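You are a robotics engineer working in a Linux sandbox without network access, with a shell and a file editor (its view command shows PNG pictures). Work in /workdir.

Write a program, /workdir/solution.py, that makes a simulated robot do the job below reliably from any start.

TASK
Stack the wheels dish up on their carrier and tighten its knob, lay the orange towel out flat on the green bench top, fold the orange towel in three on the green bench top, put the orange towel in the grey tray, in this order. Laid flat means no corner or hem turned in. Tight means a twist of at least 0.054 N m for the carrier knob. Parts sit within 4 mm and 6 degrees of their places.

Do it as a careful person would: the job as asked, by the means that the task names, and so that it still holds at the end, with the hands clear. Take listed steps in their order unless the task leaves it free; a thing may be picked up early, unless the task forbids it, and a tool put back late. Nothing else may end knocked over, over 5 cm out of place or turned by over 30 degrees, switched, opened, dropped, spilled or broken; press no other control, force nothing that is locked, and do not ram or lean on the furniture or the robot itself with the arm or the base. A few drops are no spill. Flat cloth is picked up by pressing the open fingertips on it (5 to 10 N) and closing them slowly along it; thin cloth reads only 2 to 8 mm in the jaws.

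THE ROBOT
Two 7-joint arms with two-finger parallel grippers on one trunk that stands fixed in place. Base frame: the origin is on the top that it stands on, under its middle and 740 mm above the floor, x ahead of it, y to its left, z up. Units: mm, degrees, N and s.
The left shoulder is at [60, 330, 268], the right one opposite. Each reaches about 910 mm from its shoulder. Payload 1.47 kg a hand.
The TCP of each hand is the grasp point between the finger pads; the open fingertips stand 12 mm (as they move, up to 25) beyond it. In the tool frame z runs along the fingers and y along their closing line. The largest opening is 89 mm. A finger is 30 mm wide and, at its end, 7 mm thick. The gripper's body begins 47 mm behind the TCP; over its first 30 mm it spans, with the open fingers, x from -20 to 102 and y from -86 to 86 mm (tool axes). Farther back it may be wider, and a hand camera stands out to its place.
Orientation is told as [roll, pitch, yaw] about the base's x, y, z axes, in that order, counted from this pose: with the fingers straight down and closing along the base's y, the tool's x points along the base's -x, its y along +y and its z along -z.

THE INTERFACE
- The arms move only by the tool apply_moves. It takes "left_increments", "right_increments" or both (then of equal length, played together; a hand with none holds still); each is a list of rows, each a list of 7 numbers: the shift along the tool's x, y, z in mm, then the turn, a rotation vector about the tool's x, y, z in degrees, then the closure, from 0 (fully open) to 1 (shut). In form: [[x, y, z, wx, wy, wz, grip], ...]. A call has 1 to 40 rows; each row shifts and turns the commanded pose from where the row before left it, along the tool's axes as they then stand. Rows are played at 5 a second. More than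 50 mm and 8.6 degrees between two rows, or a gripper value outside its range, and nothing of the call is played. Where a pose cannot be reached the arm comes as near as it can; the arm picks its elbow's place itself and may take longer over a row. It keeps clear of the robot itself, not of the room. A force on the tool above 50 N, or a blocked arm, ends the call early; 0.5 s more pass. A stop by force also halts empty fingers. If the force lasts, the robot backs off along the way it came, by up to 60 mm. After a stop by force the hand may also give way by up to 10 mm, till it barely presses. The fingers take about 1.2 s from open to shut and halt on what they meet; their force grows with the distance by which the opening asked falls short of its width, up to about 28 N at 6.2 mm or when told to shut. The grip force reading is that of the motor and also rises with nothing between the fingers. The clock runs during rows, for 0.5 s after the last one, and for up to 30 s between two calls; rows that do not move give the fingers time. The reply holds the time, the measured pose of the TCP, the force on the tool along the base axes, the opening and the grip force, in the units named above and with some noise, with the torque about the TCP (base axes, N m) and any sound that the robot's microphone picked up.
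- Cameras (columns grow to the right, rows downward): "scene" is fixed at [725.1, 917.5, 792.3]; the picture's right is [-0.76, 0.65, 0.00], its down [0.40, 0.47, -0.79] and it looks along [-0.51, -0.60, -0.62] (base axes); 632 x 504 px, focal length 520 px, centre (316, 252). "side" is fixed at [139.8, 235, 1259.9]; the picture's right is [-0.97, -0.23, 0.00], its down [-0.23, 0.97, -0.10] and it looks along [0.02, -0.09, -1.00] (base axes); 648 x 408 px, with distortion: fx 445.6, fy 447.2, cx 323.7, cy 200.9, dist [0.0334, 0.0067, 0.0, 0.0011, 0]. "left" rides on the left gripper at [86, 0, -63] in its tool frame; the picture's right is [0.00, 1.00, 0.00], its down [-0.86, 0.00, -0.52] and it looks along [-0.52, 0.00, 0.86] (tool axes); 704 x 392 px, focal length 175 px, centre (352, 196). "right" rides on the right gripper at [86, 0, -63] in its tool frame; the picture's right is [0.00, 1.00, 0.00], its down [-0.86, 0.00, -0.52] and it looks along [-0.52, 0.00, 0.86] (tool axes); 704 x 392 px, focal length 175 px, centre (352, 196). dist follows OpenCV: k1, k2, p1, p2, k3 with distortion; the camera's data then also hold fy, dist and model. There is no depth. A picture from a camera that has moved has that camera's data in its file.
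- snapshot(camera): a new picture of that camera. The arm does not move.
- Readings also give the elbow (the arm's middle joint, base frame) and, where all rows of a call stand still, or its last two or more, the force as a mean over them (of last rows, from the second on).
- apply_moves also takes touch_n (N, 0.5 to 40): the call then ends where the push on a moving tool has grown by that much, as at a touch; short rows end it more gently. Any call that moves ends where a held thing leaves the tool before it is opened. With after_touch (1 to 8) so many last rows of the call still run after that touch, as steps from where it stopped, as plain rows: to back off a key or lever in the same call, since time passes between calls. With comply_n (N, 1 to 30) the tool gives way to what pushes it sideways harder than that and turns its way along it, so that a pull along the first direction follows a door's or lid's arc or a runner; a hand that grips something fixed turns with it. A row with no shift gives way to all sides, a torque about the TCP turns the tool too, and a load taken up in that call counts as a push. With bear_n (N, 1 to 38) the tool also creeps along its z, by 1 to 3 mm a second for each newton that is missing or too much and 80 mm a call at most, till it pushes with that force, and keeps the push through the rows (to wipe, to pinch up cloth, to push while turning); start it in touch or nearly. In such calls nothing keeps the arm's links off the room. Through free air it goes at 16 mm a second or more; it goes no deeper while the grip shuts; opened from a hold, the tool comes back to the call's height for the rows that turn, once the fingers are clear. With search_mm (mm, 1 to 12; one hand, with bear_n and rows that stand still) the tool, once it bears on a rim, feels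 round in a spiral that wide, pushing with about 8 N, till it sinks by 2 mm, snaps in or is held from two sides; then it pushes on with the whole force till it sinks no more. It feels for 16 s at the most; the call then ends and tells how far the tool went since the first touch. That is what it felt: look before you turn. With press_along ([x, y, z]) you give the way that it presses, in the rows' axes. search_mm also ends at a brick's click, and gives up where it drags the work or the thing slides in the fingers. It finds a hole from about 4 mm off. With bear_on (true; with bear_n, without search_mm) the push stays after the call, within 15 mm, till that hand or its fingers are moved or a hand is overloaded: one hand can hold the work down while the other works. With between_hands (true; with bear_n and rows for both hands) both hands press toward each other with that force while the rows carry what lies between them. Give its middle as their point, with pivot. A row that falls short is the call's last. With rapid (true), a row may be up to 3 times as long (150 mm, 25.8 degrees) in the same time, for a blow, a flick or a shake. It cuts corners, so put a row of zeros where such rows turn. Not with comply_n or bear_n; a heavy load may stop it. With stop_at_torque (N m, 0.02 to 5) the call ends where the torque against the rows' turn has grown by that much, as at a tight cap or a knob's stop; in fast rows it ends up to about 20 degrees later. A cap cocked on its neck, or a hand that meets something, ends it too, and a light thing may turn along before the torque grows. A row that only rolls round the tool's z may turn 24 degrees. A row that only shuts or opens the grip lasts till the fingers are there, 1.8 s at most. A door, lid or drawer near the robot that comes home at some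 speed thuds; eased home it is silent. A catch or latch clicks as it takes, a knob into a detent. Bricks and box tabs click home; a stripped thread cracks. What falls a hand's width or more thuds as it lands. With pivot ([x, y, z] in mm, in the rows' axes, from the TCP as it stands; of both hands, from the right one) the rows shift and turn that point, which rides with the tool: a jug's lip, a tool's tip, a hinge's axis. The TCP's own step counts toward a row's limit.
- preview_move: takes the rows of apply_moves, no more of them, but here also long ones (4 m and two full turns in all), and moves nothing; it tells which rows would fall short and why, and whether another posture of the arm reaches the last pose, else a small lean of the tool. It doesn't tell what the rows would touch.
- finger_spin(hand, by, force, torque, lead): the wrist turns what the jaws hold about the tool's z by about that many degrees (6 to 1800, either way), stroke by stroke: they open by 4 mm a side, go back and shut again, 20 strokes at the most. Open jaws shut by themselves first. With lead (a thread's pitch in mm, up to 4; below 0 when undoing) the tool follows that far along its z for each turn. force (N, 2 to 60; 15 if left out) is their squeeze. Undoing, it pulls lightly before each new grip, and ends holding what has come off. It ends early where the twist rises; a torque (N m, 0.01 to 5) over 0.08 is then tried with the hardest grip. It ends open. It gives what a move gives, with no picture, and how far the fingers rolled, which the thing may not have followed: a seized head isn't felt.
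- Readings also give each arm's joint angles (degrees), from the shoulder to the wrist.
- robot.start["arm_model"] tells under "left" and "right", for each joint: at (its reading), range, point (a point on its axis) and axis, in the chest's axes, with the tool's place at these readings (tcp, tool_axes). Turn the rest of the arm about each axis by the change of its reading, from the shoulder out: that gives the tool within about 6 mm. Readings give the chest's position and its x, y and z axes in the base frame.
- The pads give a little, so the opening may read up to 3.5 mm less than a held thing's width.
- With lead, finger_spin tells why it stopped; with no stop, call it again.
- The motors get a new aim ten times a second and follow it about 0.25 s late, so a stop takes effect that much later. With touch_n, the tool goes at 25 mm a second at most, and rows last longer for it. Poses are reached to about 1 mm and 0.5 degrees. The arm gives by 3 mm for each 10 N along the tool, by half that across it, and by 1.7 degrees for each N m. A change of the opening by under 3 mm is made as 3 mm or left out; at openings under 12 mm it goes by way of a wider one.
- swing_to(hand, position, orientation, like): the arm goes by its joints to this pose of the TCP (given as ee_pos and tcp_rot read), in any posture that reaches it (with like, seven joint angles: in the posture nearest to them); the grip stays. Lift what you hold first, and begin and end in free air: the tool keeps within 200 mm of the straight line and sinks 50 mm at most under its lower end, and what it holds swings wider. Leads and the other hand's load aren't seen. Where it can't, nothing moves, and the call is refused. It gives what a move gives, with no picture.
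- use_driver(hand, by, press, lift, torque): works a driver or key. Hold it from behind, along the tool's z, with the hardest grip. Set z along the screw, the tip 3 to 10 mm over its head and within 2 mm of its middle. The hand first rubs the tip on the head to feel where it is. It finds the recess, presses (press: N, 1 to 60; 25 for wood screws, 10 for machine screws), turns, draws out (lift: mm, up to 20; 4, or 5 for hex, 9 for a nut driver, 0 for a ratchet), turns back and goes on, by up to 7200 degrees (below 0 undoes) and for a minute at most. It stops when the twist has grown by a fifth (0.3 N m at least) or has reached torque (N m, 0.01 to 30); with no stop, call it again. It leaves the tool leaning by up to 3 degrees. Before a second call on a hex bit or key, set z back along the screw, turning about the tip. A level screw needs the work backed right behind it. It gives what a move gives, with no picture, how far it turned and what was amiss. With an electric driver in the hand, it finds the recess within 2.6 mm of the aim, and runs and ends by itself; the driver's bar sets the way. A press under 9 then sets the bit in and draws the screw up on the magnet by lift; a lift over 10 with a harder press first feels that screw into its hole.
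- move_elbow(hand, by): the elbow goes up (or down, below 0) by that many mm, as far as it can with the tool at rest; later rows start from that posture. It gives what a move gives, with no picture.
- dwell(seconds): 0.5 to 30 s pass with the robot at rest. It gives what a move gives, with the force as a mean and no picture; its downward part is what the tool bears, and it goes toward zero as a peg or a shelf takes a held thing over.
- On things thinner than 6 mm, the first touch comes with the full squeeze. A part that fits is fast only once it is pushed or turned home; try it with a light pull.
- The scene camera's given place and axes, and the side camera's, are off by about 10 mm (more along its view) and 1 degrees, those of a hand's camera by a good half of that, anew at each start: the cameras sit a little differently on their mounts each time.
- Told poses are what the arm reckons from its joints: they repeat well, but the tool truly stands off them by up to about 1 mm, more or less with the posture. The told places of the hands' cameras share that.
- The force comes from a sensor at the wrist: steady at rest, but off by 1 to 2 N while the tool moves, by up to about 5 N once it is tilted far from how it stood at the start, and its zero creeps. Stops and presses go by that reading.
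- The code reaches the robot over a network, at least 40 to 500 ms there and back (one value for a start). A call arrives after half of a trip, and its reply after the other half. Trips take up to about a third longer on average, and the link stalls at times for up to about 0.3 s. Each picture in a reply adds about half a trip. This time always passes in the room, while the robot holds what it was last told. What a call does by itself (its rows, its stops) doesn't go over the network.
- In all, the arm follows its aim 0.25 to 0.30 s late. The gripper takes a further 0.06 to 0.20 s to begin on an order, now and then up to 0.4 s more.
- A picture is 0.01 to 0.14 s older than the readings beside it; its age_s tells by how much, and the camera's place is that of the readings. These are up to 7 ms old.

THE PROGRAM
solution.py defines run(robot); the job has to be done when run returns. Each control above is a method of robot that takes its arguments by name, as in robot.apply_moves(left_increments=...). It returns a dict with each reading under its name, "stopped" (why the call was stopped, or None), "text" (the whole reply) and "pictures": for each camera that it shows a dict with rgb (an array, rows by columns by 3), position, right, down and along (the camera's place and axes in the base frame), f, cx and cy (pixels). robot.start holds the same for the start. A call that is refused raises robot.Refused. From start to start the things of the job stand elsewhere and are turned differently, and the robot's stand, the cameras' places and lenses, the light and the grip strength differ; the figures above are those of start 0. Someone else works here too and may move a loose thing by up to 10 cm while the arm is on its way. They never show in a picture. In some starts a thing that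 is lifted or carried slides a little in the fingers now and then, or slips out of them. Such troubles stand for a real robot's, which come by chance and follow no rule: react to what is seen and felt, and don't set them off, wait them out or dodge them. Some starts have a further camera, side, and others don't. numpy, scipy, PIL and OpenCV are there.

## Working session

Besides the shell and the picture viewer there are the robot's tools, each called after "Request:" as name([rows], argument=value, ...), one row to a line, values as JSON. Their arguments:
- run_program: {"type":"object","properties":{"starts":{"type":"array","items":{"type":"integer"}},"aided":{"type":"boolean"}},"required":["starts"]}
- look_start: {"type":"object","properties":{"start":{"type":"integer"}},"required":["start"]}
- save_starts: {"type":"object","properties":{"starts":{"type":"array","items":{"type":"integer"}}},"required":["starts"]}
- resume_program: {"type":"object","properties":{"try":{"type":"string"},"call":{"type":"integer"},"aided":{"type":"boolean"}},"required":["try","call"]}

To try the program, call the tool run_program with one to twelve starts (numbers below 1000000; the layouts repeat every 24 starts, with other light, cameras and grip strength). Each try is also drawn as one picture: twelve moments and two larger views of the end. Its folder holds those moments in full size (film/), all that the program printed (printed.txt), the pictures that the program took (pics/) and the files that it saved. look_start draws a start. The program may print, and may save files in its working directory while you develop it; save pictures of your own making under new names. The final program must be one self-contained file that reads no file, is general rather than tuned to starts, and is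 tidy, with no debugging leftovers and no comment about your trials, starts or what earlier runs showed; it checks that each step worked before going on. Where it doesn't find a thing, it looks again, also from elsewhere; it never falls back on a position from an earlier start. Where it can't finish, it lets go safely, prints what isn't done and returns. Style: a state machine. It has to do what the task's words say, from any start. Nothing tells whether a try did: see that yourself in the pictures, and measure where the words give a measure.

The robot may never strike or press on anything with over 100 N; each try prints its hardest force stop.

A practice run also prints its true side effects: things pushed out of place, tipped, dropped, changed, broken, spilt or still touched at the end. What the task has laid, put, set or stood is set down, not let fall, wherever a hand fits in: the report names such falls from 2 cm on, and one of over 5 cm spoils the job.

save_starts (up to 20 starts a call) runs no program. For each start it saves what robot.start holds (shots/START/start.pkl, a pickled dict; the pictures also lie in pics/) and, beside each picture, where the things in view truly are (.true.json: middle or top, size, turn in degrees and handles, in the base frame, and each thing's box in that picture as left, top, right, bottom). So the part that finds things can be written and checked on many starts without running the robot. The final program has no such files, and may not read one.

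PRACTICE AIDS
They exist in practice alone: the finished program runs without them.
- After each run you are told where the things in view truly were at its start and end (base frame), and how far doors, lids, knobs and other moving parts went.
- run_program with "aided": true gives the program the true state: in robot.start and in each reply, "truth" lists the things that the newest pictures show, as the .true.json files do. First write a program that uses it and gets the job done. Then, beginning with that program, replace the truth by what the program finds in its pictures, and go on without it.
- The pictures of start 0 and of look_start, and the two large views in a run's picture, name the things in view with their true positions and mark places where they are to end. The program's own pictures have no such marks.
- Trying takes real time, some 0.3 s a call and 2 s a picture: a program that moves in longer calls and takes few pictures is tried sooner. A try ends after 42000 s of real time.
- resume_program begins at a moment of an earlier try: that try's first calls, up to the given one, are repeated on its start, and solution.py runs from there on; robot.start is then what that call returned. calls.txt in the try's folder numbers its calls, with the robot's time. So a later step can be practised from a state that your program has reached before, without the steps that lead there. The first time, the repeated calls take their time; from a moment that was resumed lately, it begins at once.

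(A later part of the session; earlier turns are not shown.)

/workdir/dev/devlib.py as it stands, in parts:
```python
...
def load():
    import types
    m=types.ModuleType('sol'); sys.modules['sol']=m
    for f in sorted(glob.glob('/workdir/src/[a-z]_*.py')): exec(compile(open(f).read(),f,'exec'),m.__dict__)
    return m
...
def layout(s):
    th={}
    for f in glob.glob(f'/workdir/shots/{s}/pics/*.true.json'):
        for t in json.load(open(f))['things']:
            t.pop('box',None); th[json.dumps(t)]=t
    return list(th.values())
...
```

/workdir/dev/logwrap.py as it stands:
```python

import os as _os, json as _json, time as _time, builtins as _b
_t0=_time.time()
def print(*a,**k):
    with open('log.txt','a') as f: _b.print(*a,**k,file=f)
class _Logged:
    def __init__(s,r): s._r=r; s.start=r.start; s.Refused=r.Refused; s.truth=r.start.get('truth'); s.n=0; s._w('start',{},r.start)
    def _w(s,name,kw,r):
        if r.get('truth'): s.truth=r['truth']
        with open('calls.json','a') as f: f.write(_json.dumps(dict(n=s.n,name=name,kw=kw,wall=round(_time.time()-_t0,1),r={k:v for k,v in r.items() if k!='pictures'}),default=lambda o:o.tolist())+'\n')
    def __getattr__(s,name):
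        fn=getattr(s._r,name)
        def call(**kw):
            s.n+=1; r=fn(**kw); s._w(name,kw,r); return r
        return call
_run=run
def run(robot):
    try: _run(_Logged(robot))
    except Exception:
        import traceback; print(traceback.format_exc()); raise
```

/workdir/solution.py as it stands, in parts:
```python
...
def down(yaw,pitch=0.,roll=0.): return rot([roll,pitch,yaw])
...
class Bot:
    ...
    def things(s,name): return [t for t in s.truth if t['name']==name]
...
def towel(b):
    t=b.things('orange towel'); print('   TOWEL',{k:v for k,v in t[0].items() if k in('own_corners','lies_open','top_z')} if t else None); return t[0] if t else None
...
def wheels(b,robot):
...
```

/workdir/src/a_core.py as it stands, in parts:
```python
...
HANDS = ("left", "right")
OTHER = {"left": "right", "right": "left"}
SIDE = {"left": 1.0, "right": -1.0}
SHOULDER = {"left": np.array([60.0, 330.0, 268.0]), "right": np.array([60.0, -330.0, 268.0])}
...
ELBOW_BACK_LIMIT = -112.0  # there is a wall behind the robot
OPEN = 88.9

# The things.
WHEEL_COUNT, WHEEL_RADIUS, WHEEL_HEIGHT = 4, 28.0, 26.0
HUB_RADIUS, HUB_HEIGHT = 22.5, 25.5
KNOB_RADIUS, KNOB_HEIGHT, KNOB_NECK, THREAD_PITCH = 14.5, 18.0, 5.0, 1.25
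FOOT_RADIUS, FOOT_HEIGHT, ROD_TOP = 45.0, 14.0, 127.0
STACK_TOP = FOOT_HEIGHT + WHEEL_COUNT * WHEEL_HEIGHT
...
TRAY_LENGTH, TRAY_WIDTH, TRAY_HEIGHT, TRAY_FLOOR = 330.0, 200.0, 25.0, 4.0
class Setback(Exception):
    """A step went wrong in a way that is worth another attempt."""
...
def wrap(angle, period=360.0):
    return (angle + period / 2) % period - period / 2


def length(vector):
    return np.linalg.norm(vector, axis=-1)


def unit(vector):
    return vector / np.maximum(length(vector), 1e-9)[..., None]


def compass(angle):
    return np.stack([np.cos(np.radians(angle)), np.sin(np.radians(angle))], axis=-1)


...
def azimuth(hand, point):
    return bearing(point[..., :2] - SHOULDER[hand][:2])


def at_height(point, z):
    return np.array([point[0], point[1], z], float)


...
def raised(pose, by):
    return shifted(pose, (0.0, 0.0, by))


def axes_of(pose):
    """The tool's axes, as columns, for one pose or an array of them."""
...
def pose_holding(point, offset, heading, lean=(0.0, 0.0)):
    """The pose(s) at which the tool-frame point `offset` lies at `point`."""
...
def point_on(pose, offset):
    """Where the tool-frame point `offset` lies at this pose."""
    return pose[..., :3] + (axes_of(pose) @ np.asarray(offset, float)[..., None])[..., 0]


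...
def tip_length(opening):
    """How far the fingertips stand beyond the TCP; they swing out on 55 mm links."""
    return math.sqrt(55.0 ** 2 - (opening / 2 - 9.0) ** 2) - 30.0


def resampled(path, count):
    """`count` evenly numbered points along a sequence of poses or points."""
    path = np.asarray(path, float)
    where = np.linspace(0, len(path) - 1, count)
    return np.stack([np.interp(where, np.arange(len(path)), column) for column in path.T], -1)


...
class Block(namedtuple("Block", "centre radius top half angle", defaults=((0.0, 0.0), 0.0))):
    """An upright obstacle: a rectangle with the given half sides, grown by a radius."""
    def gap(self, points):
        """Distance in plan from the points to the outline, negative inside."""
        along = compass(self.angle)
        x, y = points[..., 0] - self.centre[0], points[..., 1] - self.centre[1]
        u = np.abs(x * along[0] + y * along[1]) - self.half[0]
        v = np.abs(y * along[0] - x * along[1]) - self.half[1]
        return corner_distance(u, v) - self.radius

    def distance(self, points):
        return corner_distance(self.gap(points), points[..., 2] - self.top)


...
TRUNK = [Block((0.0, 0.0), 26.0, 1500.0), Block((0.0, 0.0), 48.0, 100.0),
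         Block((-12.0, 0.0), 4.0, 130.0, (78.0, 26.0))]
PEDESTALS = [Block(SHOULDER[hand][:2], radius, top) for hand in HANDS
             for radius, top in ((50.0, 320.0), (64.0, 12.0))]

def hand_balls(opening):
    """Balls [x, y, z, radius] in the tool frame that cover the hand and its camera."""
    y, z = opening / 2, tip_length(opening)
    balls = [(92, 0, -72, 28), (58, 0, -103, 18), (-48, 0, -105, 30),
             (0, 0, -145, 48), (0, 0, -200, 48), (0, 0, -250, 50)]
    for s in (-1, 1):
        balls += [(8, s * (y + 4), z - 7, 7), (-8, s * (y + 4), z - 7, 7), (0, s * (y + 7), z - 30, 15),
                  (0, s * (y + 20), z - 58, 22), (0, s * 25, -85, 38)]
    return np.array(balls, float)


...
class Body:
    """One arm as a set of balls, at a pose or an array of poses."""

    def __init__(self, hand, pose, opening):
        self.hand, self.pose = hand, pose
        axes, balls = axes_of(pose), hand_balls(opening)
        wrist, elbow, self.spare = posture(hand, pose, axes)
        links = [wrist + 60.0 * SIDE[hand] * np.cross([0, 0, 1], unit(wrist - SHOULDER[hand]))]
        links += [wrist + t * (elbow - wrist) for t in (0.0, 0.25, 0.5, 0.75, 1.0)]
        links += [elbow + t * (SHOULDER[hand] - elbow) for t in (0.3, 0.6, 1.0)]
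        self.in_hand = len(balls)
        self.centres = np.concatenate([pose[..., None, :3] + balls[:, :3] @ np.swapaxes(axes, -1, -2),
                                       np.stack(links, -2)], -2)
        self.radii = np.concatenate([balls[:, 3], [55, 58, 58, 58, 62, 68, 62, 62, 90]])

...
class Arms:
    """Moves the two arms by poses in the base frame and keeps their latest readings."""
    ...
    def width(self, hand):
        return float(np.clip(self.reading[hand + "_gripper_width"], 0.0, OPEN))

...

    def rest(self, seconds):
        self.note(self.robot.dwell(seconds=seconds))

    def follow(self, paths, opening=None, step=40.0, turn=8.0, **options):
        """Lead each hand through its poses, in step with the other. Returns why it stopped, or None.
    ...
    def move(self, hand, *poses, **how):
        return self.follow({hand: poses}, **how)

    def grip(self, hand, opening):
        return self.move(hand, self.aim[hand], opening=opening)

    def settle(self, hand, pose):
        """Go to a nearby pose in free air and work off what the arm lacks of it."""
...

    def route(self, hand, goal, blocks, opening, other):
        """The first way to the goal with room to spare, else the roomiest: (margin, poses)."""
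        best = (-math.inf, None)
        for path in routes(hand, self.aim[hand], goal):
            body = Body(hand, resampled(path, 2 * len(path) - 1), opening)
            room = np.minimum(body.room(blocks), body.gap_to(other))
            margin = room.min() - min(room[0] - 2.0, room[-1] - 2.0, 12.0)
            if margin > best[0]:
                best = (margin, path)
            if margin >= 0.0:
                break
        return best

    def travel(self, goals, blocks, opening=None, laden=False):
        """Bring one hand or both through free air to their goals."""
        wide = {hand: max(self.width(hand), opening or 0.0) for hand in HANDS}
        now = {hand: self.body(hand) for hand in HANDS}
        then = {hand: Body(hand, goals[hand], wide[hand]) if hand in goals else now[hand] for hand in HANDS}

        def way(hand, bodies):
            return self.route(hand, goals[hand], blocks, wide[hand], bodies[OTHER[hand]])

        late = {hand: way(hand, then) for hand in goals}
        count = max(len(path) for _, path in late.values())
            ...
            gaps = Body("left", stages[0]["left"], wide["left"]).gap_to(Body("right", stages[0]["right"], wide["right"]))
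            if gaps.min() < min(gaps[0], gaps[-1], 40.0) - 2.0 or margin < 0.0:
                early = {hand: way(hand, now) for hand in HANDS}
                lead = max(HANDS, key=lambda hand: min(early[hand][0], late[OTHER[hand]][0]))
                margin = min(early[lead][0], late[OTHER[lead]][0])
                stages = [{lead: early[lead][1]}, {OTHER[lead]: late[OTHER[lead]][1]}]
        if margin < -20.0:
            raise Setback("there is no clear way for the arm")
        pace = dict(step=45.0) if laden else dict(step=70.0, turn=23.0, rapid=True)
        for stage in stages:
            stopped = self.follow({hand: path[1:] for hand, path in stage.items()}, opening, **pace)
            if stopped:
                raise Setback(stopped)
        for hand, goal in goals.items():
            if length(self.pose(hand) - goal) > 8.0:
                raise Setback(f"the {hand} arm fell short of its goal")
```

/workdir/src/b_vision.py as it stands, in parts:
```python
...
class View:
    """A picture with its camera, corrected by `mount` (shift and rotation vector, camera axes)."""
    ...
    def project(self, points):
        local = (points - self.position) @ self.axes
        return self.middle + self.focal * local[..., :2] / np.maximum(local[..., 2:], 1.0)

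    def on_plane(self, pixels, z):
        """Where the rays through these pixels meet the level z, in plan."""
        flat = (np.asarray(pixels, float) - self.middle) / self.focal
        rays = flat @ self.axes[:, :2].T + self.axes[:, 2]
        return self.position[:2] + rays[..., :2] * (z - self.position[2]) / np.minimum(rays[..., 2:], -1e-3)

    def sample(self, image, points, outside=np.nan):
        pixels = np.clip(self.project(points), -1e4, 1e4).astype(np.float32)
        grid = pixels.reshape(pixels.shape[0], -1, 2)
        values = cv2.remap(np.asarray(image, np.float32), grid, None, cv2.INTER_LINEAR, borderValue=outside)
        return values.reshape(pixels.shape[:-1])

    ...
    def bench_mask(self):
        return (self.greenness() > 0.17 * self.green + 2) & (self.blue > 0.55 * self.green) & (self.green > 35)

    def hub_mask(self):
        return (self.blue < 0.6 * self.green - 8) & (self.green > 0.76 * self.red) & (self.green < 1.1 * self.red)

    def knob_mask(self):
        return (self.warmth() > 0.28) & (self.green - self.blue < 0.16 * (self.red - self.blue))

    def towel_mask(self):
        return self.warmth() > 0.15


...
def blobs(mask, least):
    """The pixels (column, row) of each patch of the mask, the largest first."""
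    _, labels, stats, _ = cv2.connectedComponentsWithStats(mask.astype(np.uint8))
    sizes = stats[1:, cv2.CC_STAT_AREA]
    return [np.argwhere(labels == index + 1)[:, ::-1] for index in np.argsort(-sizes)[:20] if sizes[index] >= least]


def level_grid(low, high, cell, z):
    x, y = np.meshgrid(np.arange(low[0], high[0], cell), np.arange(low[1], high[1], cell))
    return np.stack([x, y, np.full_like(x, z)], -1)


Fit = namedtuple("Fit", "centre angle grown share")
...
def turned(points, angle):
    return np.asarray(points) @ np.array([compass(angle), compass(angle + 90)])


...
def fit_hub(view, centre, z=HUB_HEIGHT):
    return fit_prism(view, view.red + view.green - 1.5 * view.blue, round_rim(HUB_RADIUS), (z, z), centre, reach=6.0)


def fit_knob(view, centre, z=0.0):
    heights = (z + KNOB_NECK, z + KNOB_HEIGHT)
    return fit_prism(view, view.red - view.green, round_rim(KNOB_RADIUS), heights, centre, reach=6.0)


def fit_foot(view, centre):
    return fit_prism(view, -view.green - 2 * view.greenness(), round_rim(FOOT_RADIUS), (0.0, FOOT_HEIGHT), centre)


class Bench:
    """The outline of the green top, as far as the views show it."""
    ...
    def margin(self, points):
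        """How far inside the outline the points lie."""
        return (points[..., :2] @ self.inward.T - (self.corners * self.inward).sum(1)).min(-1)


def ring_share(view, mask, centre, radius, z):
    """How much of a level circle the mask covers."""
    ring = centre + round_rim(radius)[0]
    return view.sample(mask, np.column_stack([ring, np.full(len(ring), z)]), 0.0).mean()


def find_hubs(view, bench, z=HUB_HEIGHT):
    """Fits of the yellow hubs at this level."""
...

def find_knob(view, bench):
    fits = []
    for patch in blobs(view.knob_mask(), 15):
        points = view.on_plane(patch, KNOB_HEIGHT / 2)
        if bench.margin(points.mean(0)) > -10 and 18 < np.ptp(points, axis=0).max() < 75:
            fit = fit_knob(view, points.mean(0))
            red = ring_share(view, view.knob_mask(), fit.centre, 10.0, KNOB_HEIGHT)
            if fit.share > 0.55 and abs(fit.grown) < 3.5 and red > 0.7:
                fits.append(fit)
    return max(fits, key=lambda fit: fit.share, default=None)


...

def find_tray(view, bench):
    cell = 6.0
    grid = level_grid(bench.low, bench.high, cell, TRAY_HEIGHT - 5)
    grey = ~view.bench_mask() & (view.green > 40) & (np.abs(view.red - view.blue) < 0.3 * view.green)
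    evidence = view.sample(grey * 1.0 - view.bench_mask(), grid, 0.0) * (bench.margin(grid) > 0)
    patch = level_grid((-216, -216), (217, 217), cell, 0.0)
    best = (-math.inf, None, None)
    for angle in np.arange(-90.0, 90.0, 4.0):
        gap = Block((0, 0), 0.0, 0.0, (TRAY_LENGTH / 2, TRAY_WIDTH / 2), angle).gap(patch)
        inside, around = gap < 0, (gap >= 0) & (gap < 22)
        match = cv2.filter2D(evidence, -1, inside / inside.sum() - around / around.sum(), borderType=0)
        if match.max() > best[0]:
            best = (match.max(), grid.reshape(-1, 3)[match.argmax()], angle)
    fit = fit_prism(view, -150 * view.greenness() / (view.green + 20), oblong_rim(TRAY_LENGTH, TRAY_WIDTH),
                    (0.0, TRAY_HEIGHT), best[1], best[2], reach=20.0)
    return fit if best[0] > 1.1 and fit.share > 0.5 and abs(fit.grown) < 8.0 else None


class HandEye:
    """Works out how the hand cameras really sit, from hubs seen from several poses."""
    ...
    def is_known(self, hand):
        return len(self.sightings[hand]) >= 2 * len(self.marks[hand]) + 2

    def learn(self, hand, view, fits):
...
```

```bash
cd /workdir && cat > src/c_cell.py <<'EOF'


# ------------------------------------------------------------------------- what is on the bench

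HEADINGS = np.arange(-157.5, 158.0, 7.5)  # counted from the direction in which the arm points
MID_BENCH = np.array([340.0, 0.0])


def upright_over(hand, point, z, roll=0.0):
    return np.array([point[0], point[1], z, azimuth(hand, point) + roll, 0.0, 0.0])


def within_reach(hand, point, nearest, farthest):
    """The point, moved along the line from the shoulder until it lies at a fitting distance."""
    away = point[:2] - SHOULDER[hand][:2]
    return SHOULDER[hand][:2] + unit(away) * np.clip(length(away), nearest, farthest)


def parked(hand):
    return upright_over(hand, SHOULDER[hand][:2] + 380.0 * compass(55.0 * SIDE[hand]), 260.0)


def hub_level(count):
    """Height of the top hub when so many wheels are on the carrier."""
    return FOOT_HEIGHT + (count - 1) * WHEEL_HEIGHT + HUB_HEIGHT


class Cell:
    """What is known of the things on the bench, and the means to look at them again."""

    def __init__(self, robot):
        self.robot, self.arms, self.hand_eye = robot, Arms(robot), HandEye()
        self.bench = self.carrier = self.knob = self.tray = self.towel = None
        self.wheels, self.stacked, self.surveys = [], 0, 0

    def look(self, hand):
        return View(self.robot.snapshot(camera=hand)["pictures"][hand], self.hand_eye.mount[hand])

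    def blocks(self, but=None):
        """The rigid things as obstacles, but for the one at the given place."""
        blocks = [Block(wheel, WHEEL_RADIUS, WHEEL_HEIGHT) for wheel in self.wheels]
        if self.knob is not None:
            blocks.append(Block(self.knob, KNOB_RADIUS, KNOB_HEIGHT))
        if self.carrier is not None:
            blocks += [Block(self.carrier, FOOT_RADIUS, FOOT_HEIGHT),
                       Block(self.carrier, WHEEL_RADIUS, hub_level(self.stacked)),
                       Block(self.carrier, KNOB_RADIUS, STACK_TOP + KNOB_HEIGHT)]
        if self.tray is not None:
            blocks += tray_walls(self.tray)
        return [block for block in blocks if but is None or length(block.centre - but) > 1.0]

    def go(self, goals, **how):
        """Bring the hands to their goals; a hand without one waits at the side."""
        idle = {hand: parked(hand) for hand in HANDS
                if hand not in goals and length(self.arms.aim[hand] - parked(hand)) > 10.0}
        self.arms.travel({**idle, **goals}, self.blocks(), **how)

    def look_down_on(self, hand, point, z):
        """Look at the point from above, with the hand turned as little as need be."""
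        over = within_reach(hand, point, 290.0, 640.0)
        poses = np.array([upright_over(hand, over + shift, z, roll)
                          for shift in ((0, 0), (70, 0), (140, 0)) for roll in HEADINGS])
        beside = ((point - poses[:, :2]) * compass(poses[:, 3])).sum(-1)
        score = (np.minimum(Body(hand, poses, OPEN).room(self.blocks()), 20.0) - 0.04 * np.abs(beside)
                 - 0.03 * length(poses[:, :2] - point) - 0.02 * np.abs(poses[:, 3] - self.arms.aim[hand][3]))
        self.go({hand: poses[score.argmax()]}, opening=OPEN)
        return self.look(hand)

    def nearer_hand(self, point):
        return min(HANDS, key=lambda hand: abs(length(point - SHOULDER[hand][:2]) - 380.0))

    def survey(self):
        """Look over the whole bench, each time from other places."""
        ahead, roll = [(365.0, 0.0), (330.0, 90.0), (430.0, -45.0)][self.surveys % 3]
        self.surveys += 1
        pictures = []
        for middle in (165.0, -165.0):
            self.go({hand: np.array([ahead, middle + 285.0 * SIDE[hand], 320.0, roll * SIDE[hand], 0.0, 0.0])
                     for hand in HANDS}, opening=OPEN)
            pictures += [(hand, self.look(hand).picture) for hand in HANDS]
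        self.take_stock(pictures)
        for hand in reversed(HANDS):
            if self.wheels and not self.hand_eye.is_known(hand):
                self.calibrate(hand)
                self.take_stock(pictures)

    def take_stock(self, pictures):
        views = [View(picture, self.hand_eye.mount[hand]) for hand, picture in pictures]
        self.bench = Bench(views)

        def best_first(finder):
            found = [(fit, view) for view in views for fit in finder(view, self.bench)]
            found.sort(key=lambda pair: length(pair[0].centre - pair[1].position[:2]) - 400.0 * pair[0].share)
            return [fit for fit, _ in found]

        self.carrier = next((fit.centre for fit in best_first(find_carriers)), None)
        self.knob = next((fit.centre for fit in best_first(find_knobs)), None)
        self.towel = next((fit.centre for fit in best_first(find_towels)), None)
        self.tray = next(iter(best_first(find_trays)), None)
        self.wheels = []
        for fit in best_first(self.loose_hubs):
            if all(length(fit.centre - wheel) > 45.0 for wheel in self.wheels):
                self.wheels.append(fit.centre)

    def loose_hubs(self, view, bench):
        fits = find_hubs(view, bench)
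        if self.carrier is None or not self.stacked:
            return fits
        top = view.on_plane(view.project(at_height(self.carrier, hub_level(self.stacked))), HUB_HEIGHT)
        return [fit for fit in fits if length(fit.centre - top) > 35.0]

    def calibrate(self, hand):
        wheel = min(self.wheels, key=lambda wheel: length(wheel - (380.0, 130.0 * SIDE[hand])))
        over = within_reach(hand, np.maximum(wheel, (290.0, -np.inf)), 330.0, 620.0)
        for z, roll in ((250.0, 0.0), (165.0, 110.0), (165.0, 0.0), (165.0, -110.0)):
            self.go({hand: upright_over(hand, over, z, roll)})
            view = self.look(hand)
            self.hand_eye.learn(hand, view, self.loose_hubs(view, self.bench))

    def see_wheel(self, hand, near):
        """Where the wheel that was last seen at `near` lies now, or None."""
        view = self.look(hand)
        self.hand_eye.learn(hand, view, self.loose_hubs(view, self.bench))
        seen = [fit.centre for fit in self.loose_hubs(View(view.picture, self.hand_eye.mount[hand]), self.bench)]
        self.wheels = [wheel for wheel in self.wheels if length(wheel - near) > 1.0]
        fresh = [place for place in seen if length(place - near) < 150.0
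                 and all(length(place - wheel) > WHEEL_RADIUS for wheel in self.wheels)]
        found = min(fresh, key=lambda place: length(place - near), default=None)
        if found is not None:
            self.wheels.append(found)
        return found

    def see_knob(self, hand, near):
        fits = find_knobs(self.look(hand), self.bench)
        self.knob = min((fit.centre for fit in fits), key=lambda place: length(place - near), default=None)
        return self.knob

    def see_carrier(self, view):
        """Note where the carrier stands now; tell whether it is in the view."""
        fits = [fit_foot(view, self.carrier)]
        if not is_foot(fits[0]):
            fits = find_carriers(view, self.bench)
        if fits:
            self.carrier = min(fits, key=lambda fit: length(fit.centre - self.carrier)).centre
        return bool(fits)
EOF
cat > src/d_wheels.py <<'EOF'


# ------------------------------------------------------------------------- the wheels and knob

class State(Enum):
    SURVEY = auto()
    CHECK_CARRIER = auto()
    PICK_PART = auto()
    SET_ASIDE = auto()
    BRING_OVER_ROD = auto()
    THREAD_WHEEL = auto()
    START_KNOB = auto()
    TIGHTEN_KNOB = auto()
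    CHECK_TOWEL = auto()
    SPREAD_TOWEL = auto()
    FOLD_TOWEL = auto()
    STOW_TOWEL = auto()
    CHECK_TRAY = auto()
    DONE = auto()


# A kind of part: its size, where its middle lies in the jaws, and how wide they open round it.
Part = namedtuple("Part", "name radius height offset opening mask")
WHEEL = Part("wheel", WHEEL_RADIUS, WHEEL_HEIGHT, (-1.0, 0.0, 18.5), OPEN, View.hub_mask)
KNOB = Part("knob", KNOB_RADIUS, KNOB_HEIGHT, (0.0, 0.0, 20.0), 62.0, View.knob_mask)
Grasp = namedtuple("Grasp", "part hand tilt")

ROD_CLEARING_TILT = 22.0  # lets the rod pass the palm while the lower two wheels go down
ANY_TILT = (0.0, 11.0, -12.0, ROD_CLEARING_TILT, -25.0, 32.0)
KNOB_TORQUE = 0.1
THREAD_TURNS = 6.3


def grasp_offset(grasp):
    """Where the part's middle lies in the tool frame; a steep grasp keeps the fingertips off the bench."""
    part, slant = grasp.part, math.radians(abs(grasp.tilt))
    deepest = (part.height / 2 - 2.5 - 15.0 * math.sin(slant)) / math.cos(slant)
    return part.offset[:2] + (max(part.offset[2], tip_length(2 * part.radius) - deepest),)


def grasp_pose(grasp, place, bottom, heading):
    """The pose(s) that hold the part level over the place, with its underside at the given height."""
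    middle = at_height(place, bottom + grasp.part.height / 2)
    return pose_holding(middle, grasp_offset(grasp), heading, compass(heading) * grasp.tilt)


class CarrierWork:
    """The states that stack the wheels and screw the knob down."""

    def __init__(self, cell):
        self.cell, self.arms = cell, cell.arms
        self.grasp = self.held_outline = None
        self.knob_is_on = self.knob_is_tight = False

    # Planning.

    def best_heading(self, grasp, place, bottoms):
        """(room, heading) for holding the part over the place at each of the heights."""
        headings = azimuth(grasp.hand, place) + HEADINGS
        present = self.arms.aim[grasp.hand][3]
        headings[np.abs(headings - present).argmin()] = np.clip(present, headings[0], headings[-1])
        poses = np.stack([grasp_pose(grasp, place, bottom, headings) for bottom in bottoms])
        blocks = self.cell.blocks(but=place)
        room = Body(grasp.hand, poses, grasp.part.opening).room(blocks).min(0)
        score = np.minimum(room, 24.0) - 0.02 * np.abs(headings - present)
        if self.cell.towel is not None:
            heap = Block(self.cell.towel, 140.0, 60.0)
            score += 0.1 * np.minimum(heap.distance(point_on(poses[0], CAMERA)) - 30.0, 0.0)
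        return room[score.argmax()], headings[score.argmax()]

    def pick_heading(self, grasp, place):
        return self.best_heading(grasp, place, (0.0, 50.0))

    def rod_heading(self, grasp):
        seat = FOOT_HEIGHT + self.cell.stacked * WHEEL_HEIGHT
        return self.best_heading(grasp, self.cell.carrier, (seat, ROD_TOP + 20.0))

    def tilts_for_rod(self):
        if self.cell.stacked == WHEEL_COUNT:
            return (0.0,)
        return (ROD_CLEARING_TILT,) if self.cell.stacked < 2 else ANY_TILT[:-1]

    def choose_grasp(self):
        """(grasp, place, whether the part can go to the rod in that grasp)."""
        part, places = (KNOB, [self.cell.knob]) if self.cell.stacked == WHEEL_COUNT else (WHEEL, self.cell.wheels)
        grasps = [Grasp(part, hand, tilt) for hand in HANDS for tilt in ANY_TILT]
        at_rod = {grasp: self.rod_heading(grasp)[0] for grasp in grasps if grasp.tilt in self.tilts_for_rod()}
        enough = min(max(at_rod.values()) - 1.0, 6.0)
        options = []
        for grasp in grasps:
            for place in places:
                room = self.pick_heading(grasp, place)[0]
                direct = at_rod.get(grasp, -math.inf) >= enough and room >= 4.0
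                score = (100.0 * direct + min(room, at_rod[grasp] if direct else room, 20.0) - 0.1 * abs(grasp.tilt)
                         - 0.01 * length(place - self.cell.carrier) - 0.005 * length(place - self.arms.aim[grasp.hand][:2]))
                options.append((score, grasp, place, direct))
        return max(options, key=lambda option: option[0])[1:]

    # Sensing.

    def holds_part(self):
        return abs(self.arms.width(self.grasp.hand) - 2 * self.grasp.part.radius) < 5.0

    def outline_in_jaws(self, view):
        """Middle and spread, in pixels, of the held part's coloured face."""
        middle = view.project(point_on(self.arms.pose(self.grasp.hand), np.add(grasp_offset(self.grasp), (0, 0, -10))))
        patches = [patch for patch in blobs(self.grasp.part.mask(view), 150) if length(patch.mean(0) - middle) < 22.0]
        if not patches:
            return np.full(4, np.nan)
        patch = min(patches, key=lambda patch: length(patch.mean(0) - middle))
        return np.concatenate([patch.mean(0), 2.0 * patch.std(0)])

    def underside(self):
        return point_on(self.arms.pose(self.grasp.hand), grasp_offset(self.grasp))[2] - self.grasp.part.height / 2

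    def lower_to(self, bottom, step, force):
        hand = self.grasp.hand
        drop = self.underside() - bottom + self.arms.aim[hand][2] - self.arms.pose(hand)[2]
        return self.arms.move(hand, raised(self.arms.aim[hand], -drop), step=step, touch_n=force)

    def let_go(self, rise):
        hand, opening = self.grasp.hand, min(2 * self.grasp.part.radius + 22.0, OPEN)
        self.arms.move(hand, self.arms.aim[hand], raised(self.arms.aim[hand], rise), opening=opening, step=25.0)

    # States.

    def check_carrier(self):
        cell = self.cell
        hand = self.grasp.hand if self.grasp else cell.nearer_hand(cell.carrier)
        view = cell.look_down_on(hand, cell.carrier, 205.0)
        if not cell.see_carrier(view):
            raise Setback("the carrier is not where it was")
        cell.stacked = count_stack(view, cell.carrier)
        self.knob_is_on = any(ring_share(view, view.knob_mask(), cell.carrier, 10.0, STACK_TOP + KNOB_HEIGHT + rise) > 0.7
                              for rise in (0.0, 8.0)) and cell.stacked == WHEEL_COUNT
        if self.knob_is_on:
            return State.CHECK_TOWEL if self.knob_is_tight else State.TIGHTEN_KNOB
        self.knob_is_tight = False
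        if cell.stacked < WHEEL_COUNT and not cell.wheels:
            raise Setback("no loose wheel is in view")
        if cell.stacked == WHEEL_COUNT and cell.knob is None:
            raise Setback("the knob is not in view")
        return State.PICK_PART

    def pick_part(self):
        cell, arms = self.cell, self.arms
        grasp, place, direct = self.choose_grasp()
        part, hand = grasp.part, grasp.hand
        heading = self.pick_heading(grasp, place)[1]
        cell.go({hand: grasp_pose(grasp, place, 42.0, heading)}, opening=part.opening)
        seen = (cell.see_wheel if part is WHEEL else cell.see_knob)(hand, place)
        if seen is None:
            raise Setback(f"the {part.name} is not where it was")
        if length(seen - place) > 9.0:
            return State.PICK_PART
        self.grasp, pose = grasp, grasp_pose(grasp, seen, 0.0, heading)
        arms.settle(hand, raised(pose, 24.0))
        if arms.move(hand, raised(arms.aim[hand], -24.0), step=5.0, touch_n=4.0):
            arms.move(hand, raised(pose, 42.0))
            return State.PICK_PART
        arms.grip(hand, 0.0)
        if not self.holds_part():
            self.let_go(42.0)
            return State.PICK_PART
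        self.held_outline = self.outline_in_jaws(cell.look(hand))
        cell.wheels = [wheel for wheel in cell.wheels if length(wheel - seen) > 1.0]
        cell.knob = None if part is KNOB else cell.knob
        arms.move(hand, raised(pose, 50.0), step=20.0)
        return State.BRING_OVER_ROD if direct else State.SET_ASIDE

    def set_aside(self):
        """Set the part down on a free spot that both arms reach, to take it up anew."""
        if not self.holds_part():
            raise Setback(f"the {self.grasp.part.name} slipped out")
        cell, grasp = self.cell, self.grasp
        spots = level_grid((230.0, -260.0), (451.0, 421.0), 20.0, 0.0).reshape(-1, 3)[:, :2]
        around = cell.blocks() + ([] if cell.towel is None else [Block(cell.towel, 150.0, 60.0)])
        around += [] if cell.tray is None else [tray_outline(cell.tray)]
        free = np.minimum.reduce([block.gap(spots) for block in around] + [cell.bench.margin(spots)])
        merit = np.minimum(free, 95.0) - 0.08 * length(spots - MID_BENCH)
        spot = max(spots[np.argsort(-merit)[:12]], key=lambda spot: min(self.pick_heading(grasp, spot)[0], 10.0))
        cell.go({grasp.hand: grasp_pose(grasp, spot, 50.0, self.pick_heading(grasp, spot)[1])}, load=grasp.part.radius)
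        self.lower_to(8.0, 5.0, 4.0) or self.lower_to(-8.0, 2.0, 3.0)
        self.let_go(60.0)
        if grasp.part is WHEEL:
            cell.wheels.append(spot)
        else:
            cell.knob = spot
        return State.PICK_PART

    def bring_over_rod(self):
        if not self.holds_part():
            raise Setback(f"the {self.grasp.part.name} slipped out")
        cell, grasp = self.cell, self.grasp
        expected, heading = cell.carrier, self.rod_heading(grasp)[1]
        cell.go({grasp.hand: grasp_pose(grasp, expected, ROD_TOP + 24.0, heading)}, load=grasp.part.radius)
        view = cell.look(grasp.hand)
        slid = np.abs(self.outline_in_jaws(view) - self.held_outline).max()
        print("DEV slid", slid, self.held_outline)
        if not slid < 2.5 or not cell.see_carrier(view):
            return State.SET_ASIDE
        if length(cell.carrier - expected) > 9.0:
            return State.BRING_OVER_ROD
        self.arms.settle(grasp.hand, grasp_pose(grasp, cell.carrier, ROD_TOP + 5.0, heading))
        return State.THREAD_WHEEL if grasp.part is WHEEL else State.START_KNOB

    def thread_wheel(self):
        arms, hand = self.arms, self.grasp.hand
        seat = FOOT_HEIGHT + self.cell.stacked * WHEEL_HEIGHT
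        over_rod = raised(arms.aim[hand], 19.0)
        if self.lower_to(max(ROD_TOP - 24.0, seat + 6.0), 3.0, 4.0) and self.holds_part():
            arms.move(hand, *[arms.aim[hand]] * 5, bear_n=8.0, search_mm=5.0)
        if self.holds_part() and self.underside() > seat + 1.0:
            self.lower_to(seat + 5.0, 5.0, 8.0)
            self.lower_to(seat - 4.0, 1.5, 3.0)
        if not self.holds_part():
            self.let_go(over_rod[2] - arms.aim[hand][2])
            raise Setback("the wheel slipped out")
        if self.underside() > seat + 9.0:
            arms.move(hand, raised(arms.aim[hand], over_rod[2] - arms.aim[hand][2]), step=10.0)
            return State.SET_ASIDE
        self.let_go(over_rod[2] - arms.aim[hand][2])
        return State.CHECK_CARRIER

    def start_knob(self):
        """Set the knob on the rod and run it most of the way down, in long strokes of the wrist."""
        arms, hand = self.arms, self.grasp.hand
        first, last = self.stroke_range(hand, arms.aim[hand])
        self.roll_to(first)
        touched = self.lower_to(ROD_TOP - 8.0, 1.5, 3.0)
        if not self.holds_part():
            raise Setback("the knob slipped out")
        if not touched:
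            arms.move(hand, raised(arms.aim[hand], 32.0))
            return State.SET_ASIDE
        to_turn = 360.0 * (THREAD_TURNS - 0.6)
        while True:
            stroke = min(last - first, to_turn)
            to_turn -= stroke
            stopped = self.roll_to(first + stroke, sink=THREAD_PITCH * stroke / 360.0, stop_at_torque=1.5 * KNOB_TORQUE)
            arms.grip(hand, 2 * KNOB_RADIUS + 15.0)
            if stopped or to_turn < 1.0:
                return State.TIGHTEN_KNOB
            self.roll_to(first)
            arms.grip(hand, 0.0)
            if not self.holds_part():
                self.let_go(40.0)
                raise Setback("the knob came off the rod")

    def tighten_knob(self):
        cell, arms = self.cell, self.arms
        self.grasp = self.grasp if self.grasp and self.grasp.part is KNOB else max(
            (Grasp(KNOB, hand, 0.0) for hand in HANDS), key=lambda grasp: self.rod_heading(grasp)[0])
        hand = self.grasp.hand
        if length(arms.aim[hand][:2] - cell.carrier) > 4.0 or self.underside() > ROD_TOP:
            over = grasp_pose(self.grasp, cell.carrier, ROD_TOP + 30.0, self.rod_heading(self.grasp)[1])
            cell.go({hand: over}, opening=KNOB.opening)
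            arms.settle(hand, over)
            self.lower_to(STACK_TOP + 2.0, 5.0, 4.0)
        self.roll_to(np.mean(self.stroke_range(hand, arms.aim[hand])))
        reply = cell.robot.finger_spin(hand=hand, by=1080, force=15, torque=KNOB_TORQUE, lead=THREAD_PITCH)
        arms.take_over(reply, hand)
        self.knob_is_tight = "twist" in (reply["stopped"] or "")
        self.let_go(40.0)
        return State.CHECK_CARRIER

    def stroke_range(self, hand, pose):
        """The headings between which the upright hand can roll freely at this pose."""
        turns = np.arange(-360.0, 361.0, 6.0)
        poses = np.tile(pose, (len(turns), 1))
        poses[:, 3] += turns
        room = Body(hand, poses, 2 * KNOB_RADIUS + 15.0).room(self.cell.blocks(but=self.cell.carrier))
        barred = turns[room < min(room[len(turns) // 2] - 2.0, 8.0)]
        return pose[3] + barred[barred < 0].max() + 6.0, pose[3] + barred[barred > 0].min() - 6.0

    def roll_to(self, heading, sink=0.0, **options):
        pose = raised(self.arms.aim[self.grasp.hand], -sink)
        pose[3] = heading
        return self.arms.move(self.grasp.hand, pose, turn=23.0, rapid=True, **options)
EOF
cat > src/z_run.py <<'EOF'


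# ----------------------------------------------------------------------------- state machine

MOST_SETBACKS = 14
MOST_VISITS = 24  # of any one state


class Job:
    def __init__(self, robot):
        self.robot, self.cell = robot, Cell(robot)
        self.carrier, self.towel = CarrierWork(self.cell), TowelWork(self.cell)
        self.handlers = {
            State.SURVEY: self.survey,
            State.CHECK_CARRIER: self.carrier.check_carrier,
            State.PICK_PART: self.carrier.pick_part,
            State.SET_ASIDE: self.carrier.set_aside,
            State.BRING_OVER_ROD: self.carrier.bring_over_rod,
            State.THREAD_WHEEL: self.carrier.thread_wheel,
            State.START_KNOB: self.carrier.start_knob,
            State.TIGHTEN_KNOB: self.carrier.tighten_knob,
            State.CHECK_TOWEL: self.towel.check_towel,
        }

    def survey(self):
        self.cell.survey()
        if self.carrier.knob_is_tight:
            return State.CHECK_TOWEL
        if self.cell.carrier is None:
            raise Setback("the carrier is not in view")
        return State.CHECK_CARRIER

    def run(self):
        state, visits, setbacks = State.SURVEY, Counter(), 0
        while state is not State.DONE and setbacks <= MOST_SETBACKS and visits[state] < MOST_VISITS:
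            visits[state] += 1
            print("DEV", state.name, self.robot.n, self.cell.arms.reading["clock"], self.cell.stacked, self.cell.carrier)
            try:
                state = self.handlers[state]()
            except (Setback, self.robot.Refused) as trouble:
                print(f"{state.name}: {trouble}")
                setbacks, state = setbacks + 1, State.SURVEY
                self.cell.free_hands()
        self.cell.go({})


def run(robot):
    Job(robot).run()
EOF
cat > src/f_towel.py <<'EOF'


class TowelWork:
    def __init__(self, cell):
        self.cell = cell

    def check_towel(self):
        cell = self.cell
        cell.look_down_on(cell.nearer_hand(cell.towel), cell.towel, 230.0)
        return State.DONE
EOF
python3 - <<'EOF'
p='src/b_vision.py'; s=open(p).read()
a=s.index('def find_knob(view'); b=s.index('def find_tray(view')
s=s[:a]+'''def find_knobs(view, bench):
    fits = []
    for patch in blobs(view.knob_mask(), 15):
        points = view.on_plane(patch, KNOB_HEIGHT - 4.0)
        if bench.margin(points.mean(0)) > -10 and 18 < np.ptp(points, axis=0).max() < 75:
            fit = fit_knob(view, points.mean(0))
            red = ring_share(view, view.knob_mask(), fit.centre, 9.0, KNOB_HEIGHT)
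            on_hub = ring_share(view, view.hub_mask(), fit.centre, 24.0, KNOB_HEIGHT)
            if fit.share > 0.6 and abs(fit.grown) < 2.5 and red > 0.7 and on_hub < 0.3:
                fits.append(fit)
    return fits


def is_foot(fit):
    return fit.share > 0.5 and -3.5 < fit.grown < 2.0


def count_stack(view, carrier):
    """How many wheels are on the carrier, by the level at which a hub fits over its foot."""
    misfits = [4.0]
    for count in range(1, WHEEL_COUNT + 1):
        fit = fit_hub(view, carrier, hub_level(count))
        seen = fit.share > 0.45 and ring_share(view, view.hub_mask(), fit.centre, 19.0, hub_level(count)) > 0.4
        misfits.append(0.5 * length(fit.centre - carrier) + abs(fit.grown) if seen else math.inf)
    return int(np.argmin(misfits))


def hub_level(count):
    """Height of the top hub when so many wheels are on the carrier."""
    return FOOT_HEIGHT + (count - 1) * WHEEL_HEIGHT + HUB_HEIGHT


def find_carriers(view, bench):
    """Fits of the carrier's dark round foot, bare or under its wheels."""
    cell = 3.0
    grid = level_grid(bench.low, bench.high, cell, 0.0)
    dark = ~view.bench_mask() & ~view.towel_mask() & (view.green < 135)
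    covered = np.minimum(view.sample(dark, grid, 0.0), view.sample(dark, grid + [0, 0, FOOT_HEIGHT], 0.0)) > 0.5
    covered = cv2.morphologyEx(covered.astype(np.uint8), cv2.MORPH_CLOSE, np.ones((7, 7)))
    depth = cell * cv2.distanceTransform(covered * (bench.margin(grid) > 0).astype(np.uint8), cv2.DIST_L2, 5)
    places = list(grid[(depth == cv2.dilate(depth, np.ones((9, 9)))) & (np.abs(depth - FOOT_RADIUS) < 9)][:25])
    places += [fit.centre for count in range(WHEEL_COUNT) for fit in find_hubs(view, bench, hub_level(count + 1))]
    fits = [fit_foot(view, place) for place in places
            if min(block.gap(place) for block in TRUNK + PEDESTALS) > FOOT_RADIUS - 10]
    return [fit for fit in fits if is_foot(fit)]


def find_towels(view, bench):
    fits = []
    for patch in blobs(view.towel_mask(), 300):
        points = view.on_plane(patch, 10.0)
        points = points[bench.margin(points) > 0]
        if len(points) > len(patch) / 2 and cv2.contourArea(cv2.convexHull(points.astype(np.float32))) > 6000.0:
            fits.append(Fit(points.mean(0), 0.0, 0.0, min(len(points) / 8000.0, 1.0)))
    return fits


def tray_outline(tray):
    return Block(tray.centre, 0.0, TRAY_HEIGHT, (TRAY_LENGTH / 2, TRAY_WIDTH / 2), tray.angle)


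def tray_walls(tray):
    sides = ((TRAY_LENGTH, TRAY_WIDTH), (TRAY_WIDTH, TRAY_LENGTH)) * 2
    return [Block(tray.centre + compass(tray.angle + 90.0 * index) * (across / 2 - 2.5), 0.0, TRAY_HEIGHT,
                  (2.5, along / 2), tray.angle + 90.0 * index) for index, (across, along) in enumerate(sides)]


'''+s[b:]
s=s.replace('def find_tray(view','def find_trays(view').replace("return fit if best[0] > 1.1 and fit.share > 0.5 and abs(fit.grown) < 8.0 else None","return [fit] if best[0] > 1.1 and fit.share > 0.5 and abs(fit.grown) < 8.0 else []")
open(p,'w').write(s)
p='src/c_cell.py'; s=open(p).read()
a=s.index('def hub_level'); b=s.index('class Cell'); s=s[:a]+s[b:]
s=s.replace('''    def look_down_on(''','''    def free_hands(self):
        """Open the hands where they are and draw them up clear of the things."""
        for hand in HANDS:
            aim = self.arms.aim[hand]
            self.arms.move(hand, aim, raised(aim, np.clip(175.0 - aim[2], 0.0, 70.0)),
                           opening=min(self.arms.width(hand) + 24.0, OPEN), step=20.0)

    def look_down_on(''')
open(p,'w').write(s)

p='src/a_core.py'; s=open(p).read()
s=s.replace("OPEN = 88.9\n","OPEN = 88.9\nCAMERA = (92.0, 0.0, -72.0)  # middle of a hand camera's housing, in the tool frame\n")
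s=s.replace('''def hand_balls(opening):
    """Balls [x, y, z, radius] in the tool frame that cover the hand and its camera."""
    y, z = opening / 2, tip_length(opening)
    balls = [(92, 0, -72, 28), (58, 0, -103, 18), (-48, 0, -105, 30),
             (0, 0, -145, 48), (0, 0, -200, 48), (0, 0, -250, 50)]
''','''def hand_balls(opening, load):
    """Balls [x, y, z, radius] in the tool frame that cover the hand, its camera and a round load."""
    y, z = opening / 2, tip_length(opening)
    balls = [(*CAMERA, 28), (58, 0, -103, 18), (-48, 0, -105, 30),
             (0, 0, -145, 48), (0, 0, -200, 48), (0, 0, -250, 50)] + ([(0, 0, 19, load)] if load else [])
''')
s=s.replace('''    def __init__(self, hand, pose, opening):
        self.hand, self.pose = hand, pose
        axes, balls = axes_of(pose), hand_balls(opening)''','''    def __init__(self, hand, pose, opening, load=0.0):
        self.hand, self.pose = hand, pose
        axes, balls = axes_of(pose), hand_balls(opening, load)''')
s=s.replace('''    def rest(self, seconds):''','''    def take_over(self, reply, hand):
        """Go on from wherever a built-in skill has left the hand."""
        self.reading = reply
        self.aim[hand], self.opening[hand] = self.pose(hand), self.width(hand)

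    def rest(self, seconds):''')
s=s.replace("def route(self, hand, goal, blocks, opening, other):","def route(self, hand, goal, blocks, opening, load, other):").replace("body = Body(hand, resampled(path, 2 * len(path) - 1), opening)","body = Body(hand, resampled(path, 3 * len(path) - 2), opening, load)")
s=s.replace("def travel(self, goals, blocks, opening=None, laden=False):","def travel(self, goals, blocks, opening=None, load=0.0):").replace("blocks, wide[hand], bodies[OTHER[hand]])","blocks, wide[hand], load, bodies[OTHER[hand]])")
s=s.replace('''        wide = {hand: max(''','''        if not goals:
            return
        wide = {hand: max(''')
s=s.replace("pace = dict(step=45.0) if laden else dict(step=70.0, turn=23.0, rapid=True)","pace = dict(step=45.0, turn=15.0) if load else dict(step=70.0, turn=23.0)")
s=s.replace("stopped = self.follow({hand: path[1:] for hand, path in stage.items()}, opening, **pace)","paths = {hand: [*path[1:], path[-1]] for hand, path in stage.items()}\n            stopped = self.follow(paths, opening, rapid=True, **pace)")
open(p,'w').write(s)
EOF
cat > dev/build.sh <<'EOF'
#!/bin/bash
# build.sh dev|final
cd /workdir
if [ "$1" = final ]; then cat src/[a-z]_*.py | grep -v '"DEV\|# DEV' > solution.py; else cat src/[a-z]_*.py dev/logwrap.py $2 > solution.py; fi
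python3 -m py_compile solution.py && wc -l solution.py
EOF
chmod +x dev/build.sh
cat > dev/fake.py <<'EOF'
"""kinematic stand-in for offline planner checks"""
import sys; sys.path.insert(0,'/workdir/dev')
from devlib import *
S=load()
def truth_cell(s):
    d=pickle.load(open(f'/workdir/shots/{s}/start.pkl','rb')); L=layout(s)
    class R: start=d; Refused=RuntimeError; n=0
    c=S.Cell(R)
    T=lambda n:[t for t in L if t['name']==n and 'centre' in t]
    P=lambda t:np.array(t['centre'][:2])
    c.wheels=[P(t) for t in T('dish wheel')]; c.knob=P(T('carrier knob')[0]); c.carrier=P(T('wheel carrier')[0]); c.towel=P(T('orange towel')[0])
    t=T('grey tray')[0]; c.tray=S.Fit(P(t),S.wrap(t['yaw']+90,180),0,1)
    b=[t for t in L if t['name']=='green bench top'][0]; y=b['top'][1]
    B=S.Bench.__new__(S.Bench); B.corners=np.array([[535,y-645],[535,y+645],[-175,y+645],[-175,y-645.]]); B.inward=S.turned(S.unit(np.roll(B.corners,-1,0)-B.corners),90.); B.low,B.high=B.corners.min(0),B.corners.max(0); c.bench=B
    c.truth=L
    return c
EOF
cat > tmp/p1.py <<'EOF'
import sys,time; sys.path.insert(0,'dev')
from fake import *
for s in range(20):
    c=truth_cell(s); W=S.CarrierWork(c); o=f'{s}:'; A=c.arms
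    for h in S.HANDS: A.aim[h]=S.parked(h)
    t0=time.time()
    for k in range(5):
        c.stacked=k
        g,p,direct=W.choose_grasp(); r1,h1=W.pick_heading(g,p)
        other=S.Body(S.OTHER[g.hand],S.parked(S.OTHER[g.hand]),89)
        m1,_=A.route(g.hand,S.grasp_pose(g,p,42,h1),c.blocks(),89,0,other)
        A.aim[g.hand]=S.grasp_pose(g,p,50,h1); r2,h2=W.rod_heading(g)
        c.wheels=[w for w in c.wheels if S.length(w-p)>1]
        if k==4: c.knob=None
        goal=S.grasp_pose(g,c.carrier,151,h2); m2,_=A.route(g.hand,goal,c.blocks(),56,g.part.radius,other); A.aim[g.hand]=goal; A.aim[S.OTHER[g.hand]]=S.parked(S.OTHER[g.hand])
        o+=f" | {g.hand[0]}{g.tilt:3.0f} {'' if direct else 'RELAY'} {r1:3.0f} {r2:3.0f}"+(f' route {m1:.0f} {m2:.0f}' if min(m1,m2)<0 else '')
    if direct: a,b=W.stroke_range(g.hand,goal); o+=f' stroke {b-a:.0f}'
    print(o,round(time.time()-t0,1))
EOF
python3 tmp/p1.py
```

```text
0: | l 22   32  31 | l 22   34  55 | l  0   28  76 | l 11   56 106 | l  0   73  76 stroke 318 0.4
1: | l 22   28  48 | l 22   30  74 | l  0   76  80 | l 11   21 111 | l 32 RELAY  16 126 0.4
2: | l 22   33  48 | l 22   34  74 | l 11   30 122 | r 11   25 104 route 2 -1 | r  0   27  97 stroke 312 0.4
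3: | l 22   26  33 route 22 -1 | l 22   34  31 | l  0   70  50 | l  0   76  53 | r  0   13  38 stroke 312 0.4
4: | r 22   34  24 | r 22   34  74 | r  0   42  78 | r 22   19 126 | r  0   73 133 stroke 312 0.4
5: | l 22   34  48 | l 22   29  74 | l  0   28  81 | l 22   30 126 | l 32 RELAY  16 134 0.4
6: | r 22   24  34 | r 22   31  74 | r  0   65  71 | r  0   76  71 | r  0   73  71 stroke 312 0.4
7: | l 22   34  48 | l 22   34  74 | l  0   67 119 | l  0   31 119 | l  0   73 119 stroke 312 0.4
8: | l 22   34  38 | l 22   28  74 | l 22   26 100 | l 22   23 123 | r  0   34  13 stroke 318 0.4
9: | l 22   26  48 | l 22   34  74 | l  0   75  49 | l  0   76  49 | l  0   73  49 stroke 312 0.4
10: | l 22   28  34 | l 22   34  54 | l 11   22 122 | l 22   22 101 | l  0   73  90 stroke 312 0.4
11: | l 22   34  48 | l 22   27  71 | l  0   31  69 | l  0   48  69 | l  0   73  69 stroke 318 0.4
12: | l 22   33  36 | l 22   24  36 | l 11   56  24 | l 11   56  24 | l  0   54  11 stroke 144 0.4
13: | l 22   34  48 | l 22   34  74 | l  0   28  86 | l 11   25 127 | l  0   71 154 stroke 318 0.4
14: | l 22   28  48 | l 22   25  62 | l  0   76  50 | l 22   13  62 | l  0   73  49 stroke 312 0.5
15: | l 22   26  48 | l 22   34  74 | l 11   32 109 | r 22   28  26 | r  0   73  69 stroke 312 0.4
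16: | l 22   27  33 route 22 -2 | l 22   26  53 | l  0   26  75 | l 11   25 125 | l  0   30  99 route 3 -1 stroke 312 0.5
17: | l 22   28  24 | l 22   34  24 | l 11   56  27 | l 22   19  24 | r  0   22  51 route -13 2 stroke 318 0.5
18: | l 22   22  30 | l 22   34  30 | l 22   34  30 | l 22   34  30 | l 22 RELAY  20  31 0.4
19: | l 22   34  47 | l 22   31  60 | l  0   72  45 | r 11   24  92 | r  0   33  96 stroke 312 0.5
```

```bash
cd /workdir && dev/build.sh dev && cat > tmp/v3.py <<'EOF'
import sys,time; sys.path.insert(0,'dev')
from fake import *
for s in (0,3,7):
    d=pickle.load(open(f'shots/{s}/start.pkl','rb')); c=truth_cell(s); t=(c.carrier,c.knob,c.towel,c.tray.centre)
    c.take_stock([(h,d['pictures'][h]) for h in S.HANDS]); print(t,'\n  ',c.carrier,c.knob,c.towel,c.tray,c.wheels)
c=truth_cell(13)
for f in ('026','042','059','091'):
    v=S.View(pic(f'runs/004_start13/pics/{f}_right.png')); print(c.see_carrier(v),S.count_stack(v,c.carrier),len(S.find_carriers(v,c.bench)))
EOF
python3 tmp/v3.py
```

```text
1194 solution.py
(array([357., 259.]), array([368., 480.]), array([328.,  -2.]), array([ 319., -248.])) 
   [358.1 247.7] [368.4 463. ] [341.7  -4.5] Fit(centre=array([ 325.3, -251.6]), angle=np.float64(26.914675046349995), grown=np.float64(-3.4505496442665926), share=np.float64(0.6136363636363636)) [array([175.4, 527.3]), array([475.7, 314.1]), array([213.3, 362.9]), array([443. , 462.8])]
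(array([136.,  75.]), array([103., -84.]), array([ 332., -292.]), array([ 286., -557.])) 
   [334.8  91.7] None [ 335.9 -298.7] Fit(centre=array([ 285.5, -558.6]), angle=np.float64(-20.869746834197002), grown=np.float64(-0.9336141833867234), share=np.float64(0.625)) [array([337.6,  94.1]), array([443.6, 166.9]), array([291.1, -53.6])]
(array([419., 278.]), array([441., 116.]), array([ 344., -176.]), array([ 315., -448.])) 
   [416.9 278.1] [441.9 117.8] [ 361.5 -177.6] Fit(centre=array([ 328.7, -442.4]), angle=np.float64(26.23393086816968), grown=np.float64(-2.963800279780009), share=np.float64(0.6590909090909091)) [array([320.2,  76.8]), array([240.4, 209.9])]
True 1 2
True 2 2
True 3 2
True 4 2
```

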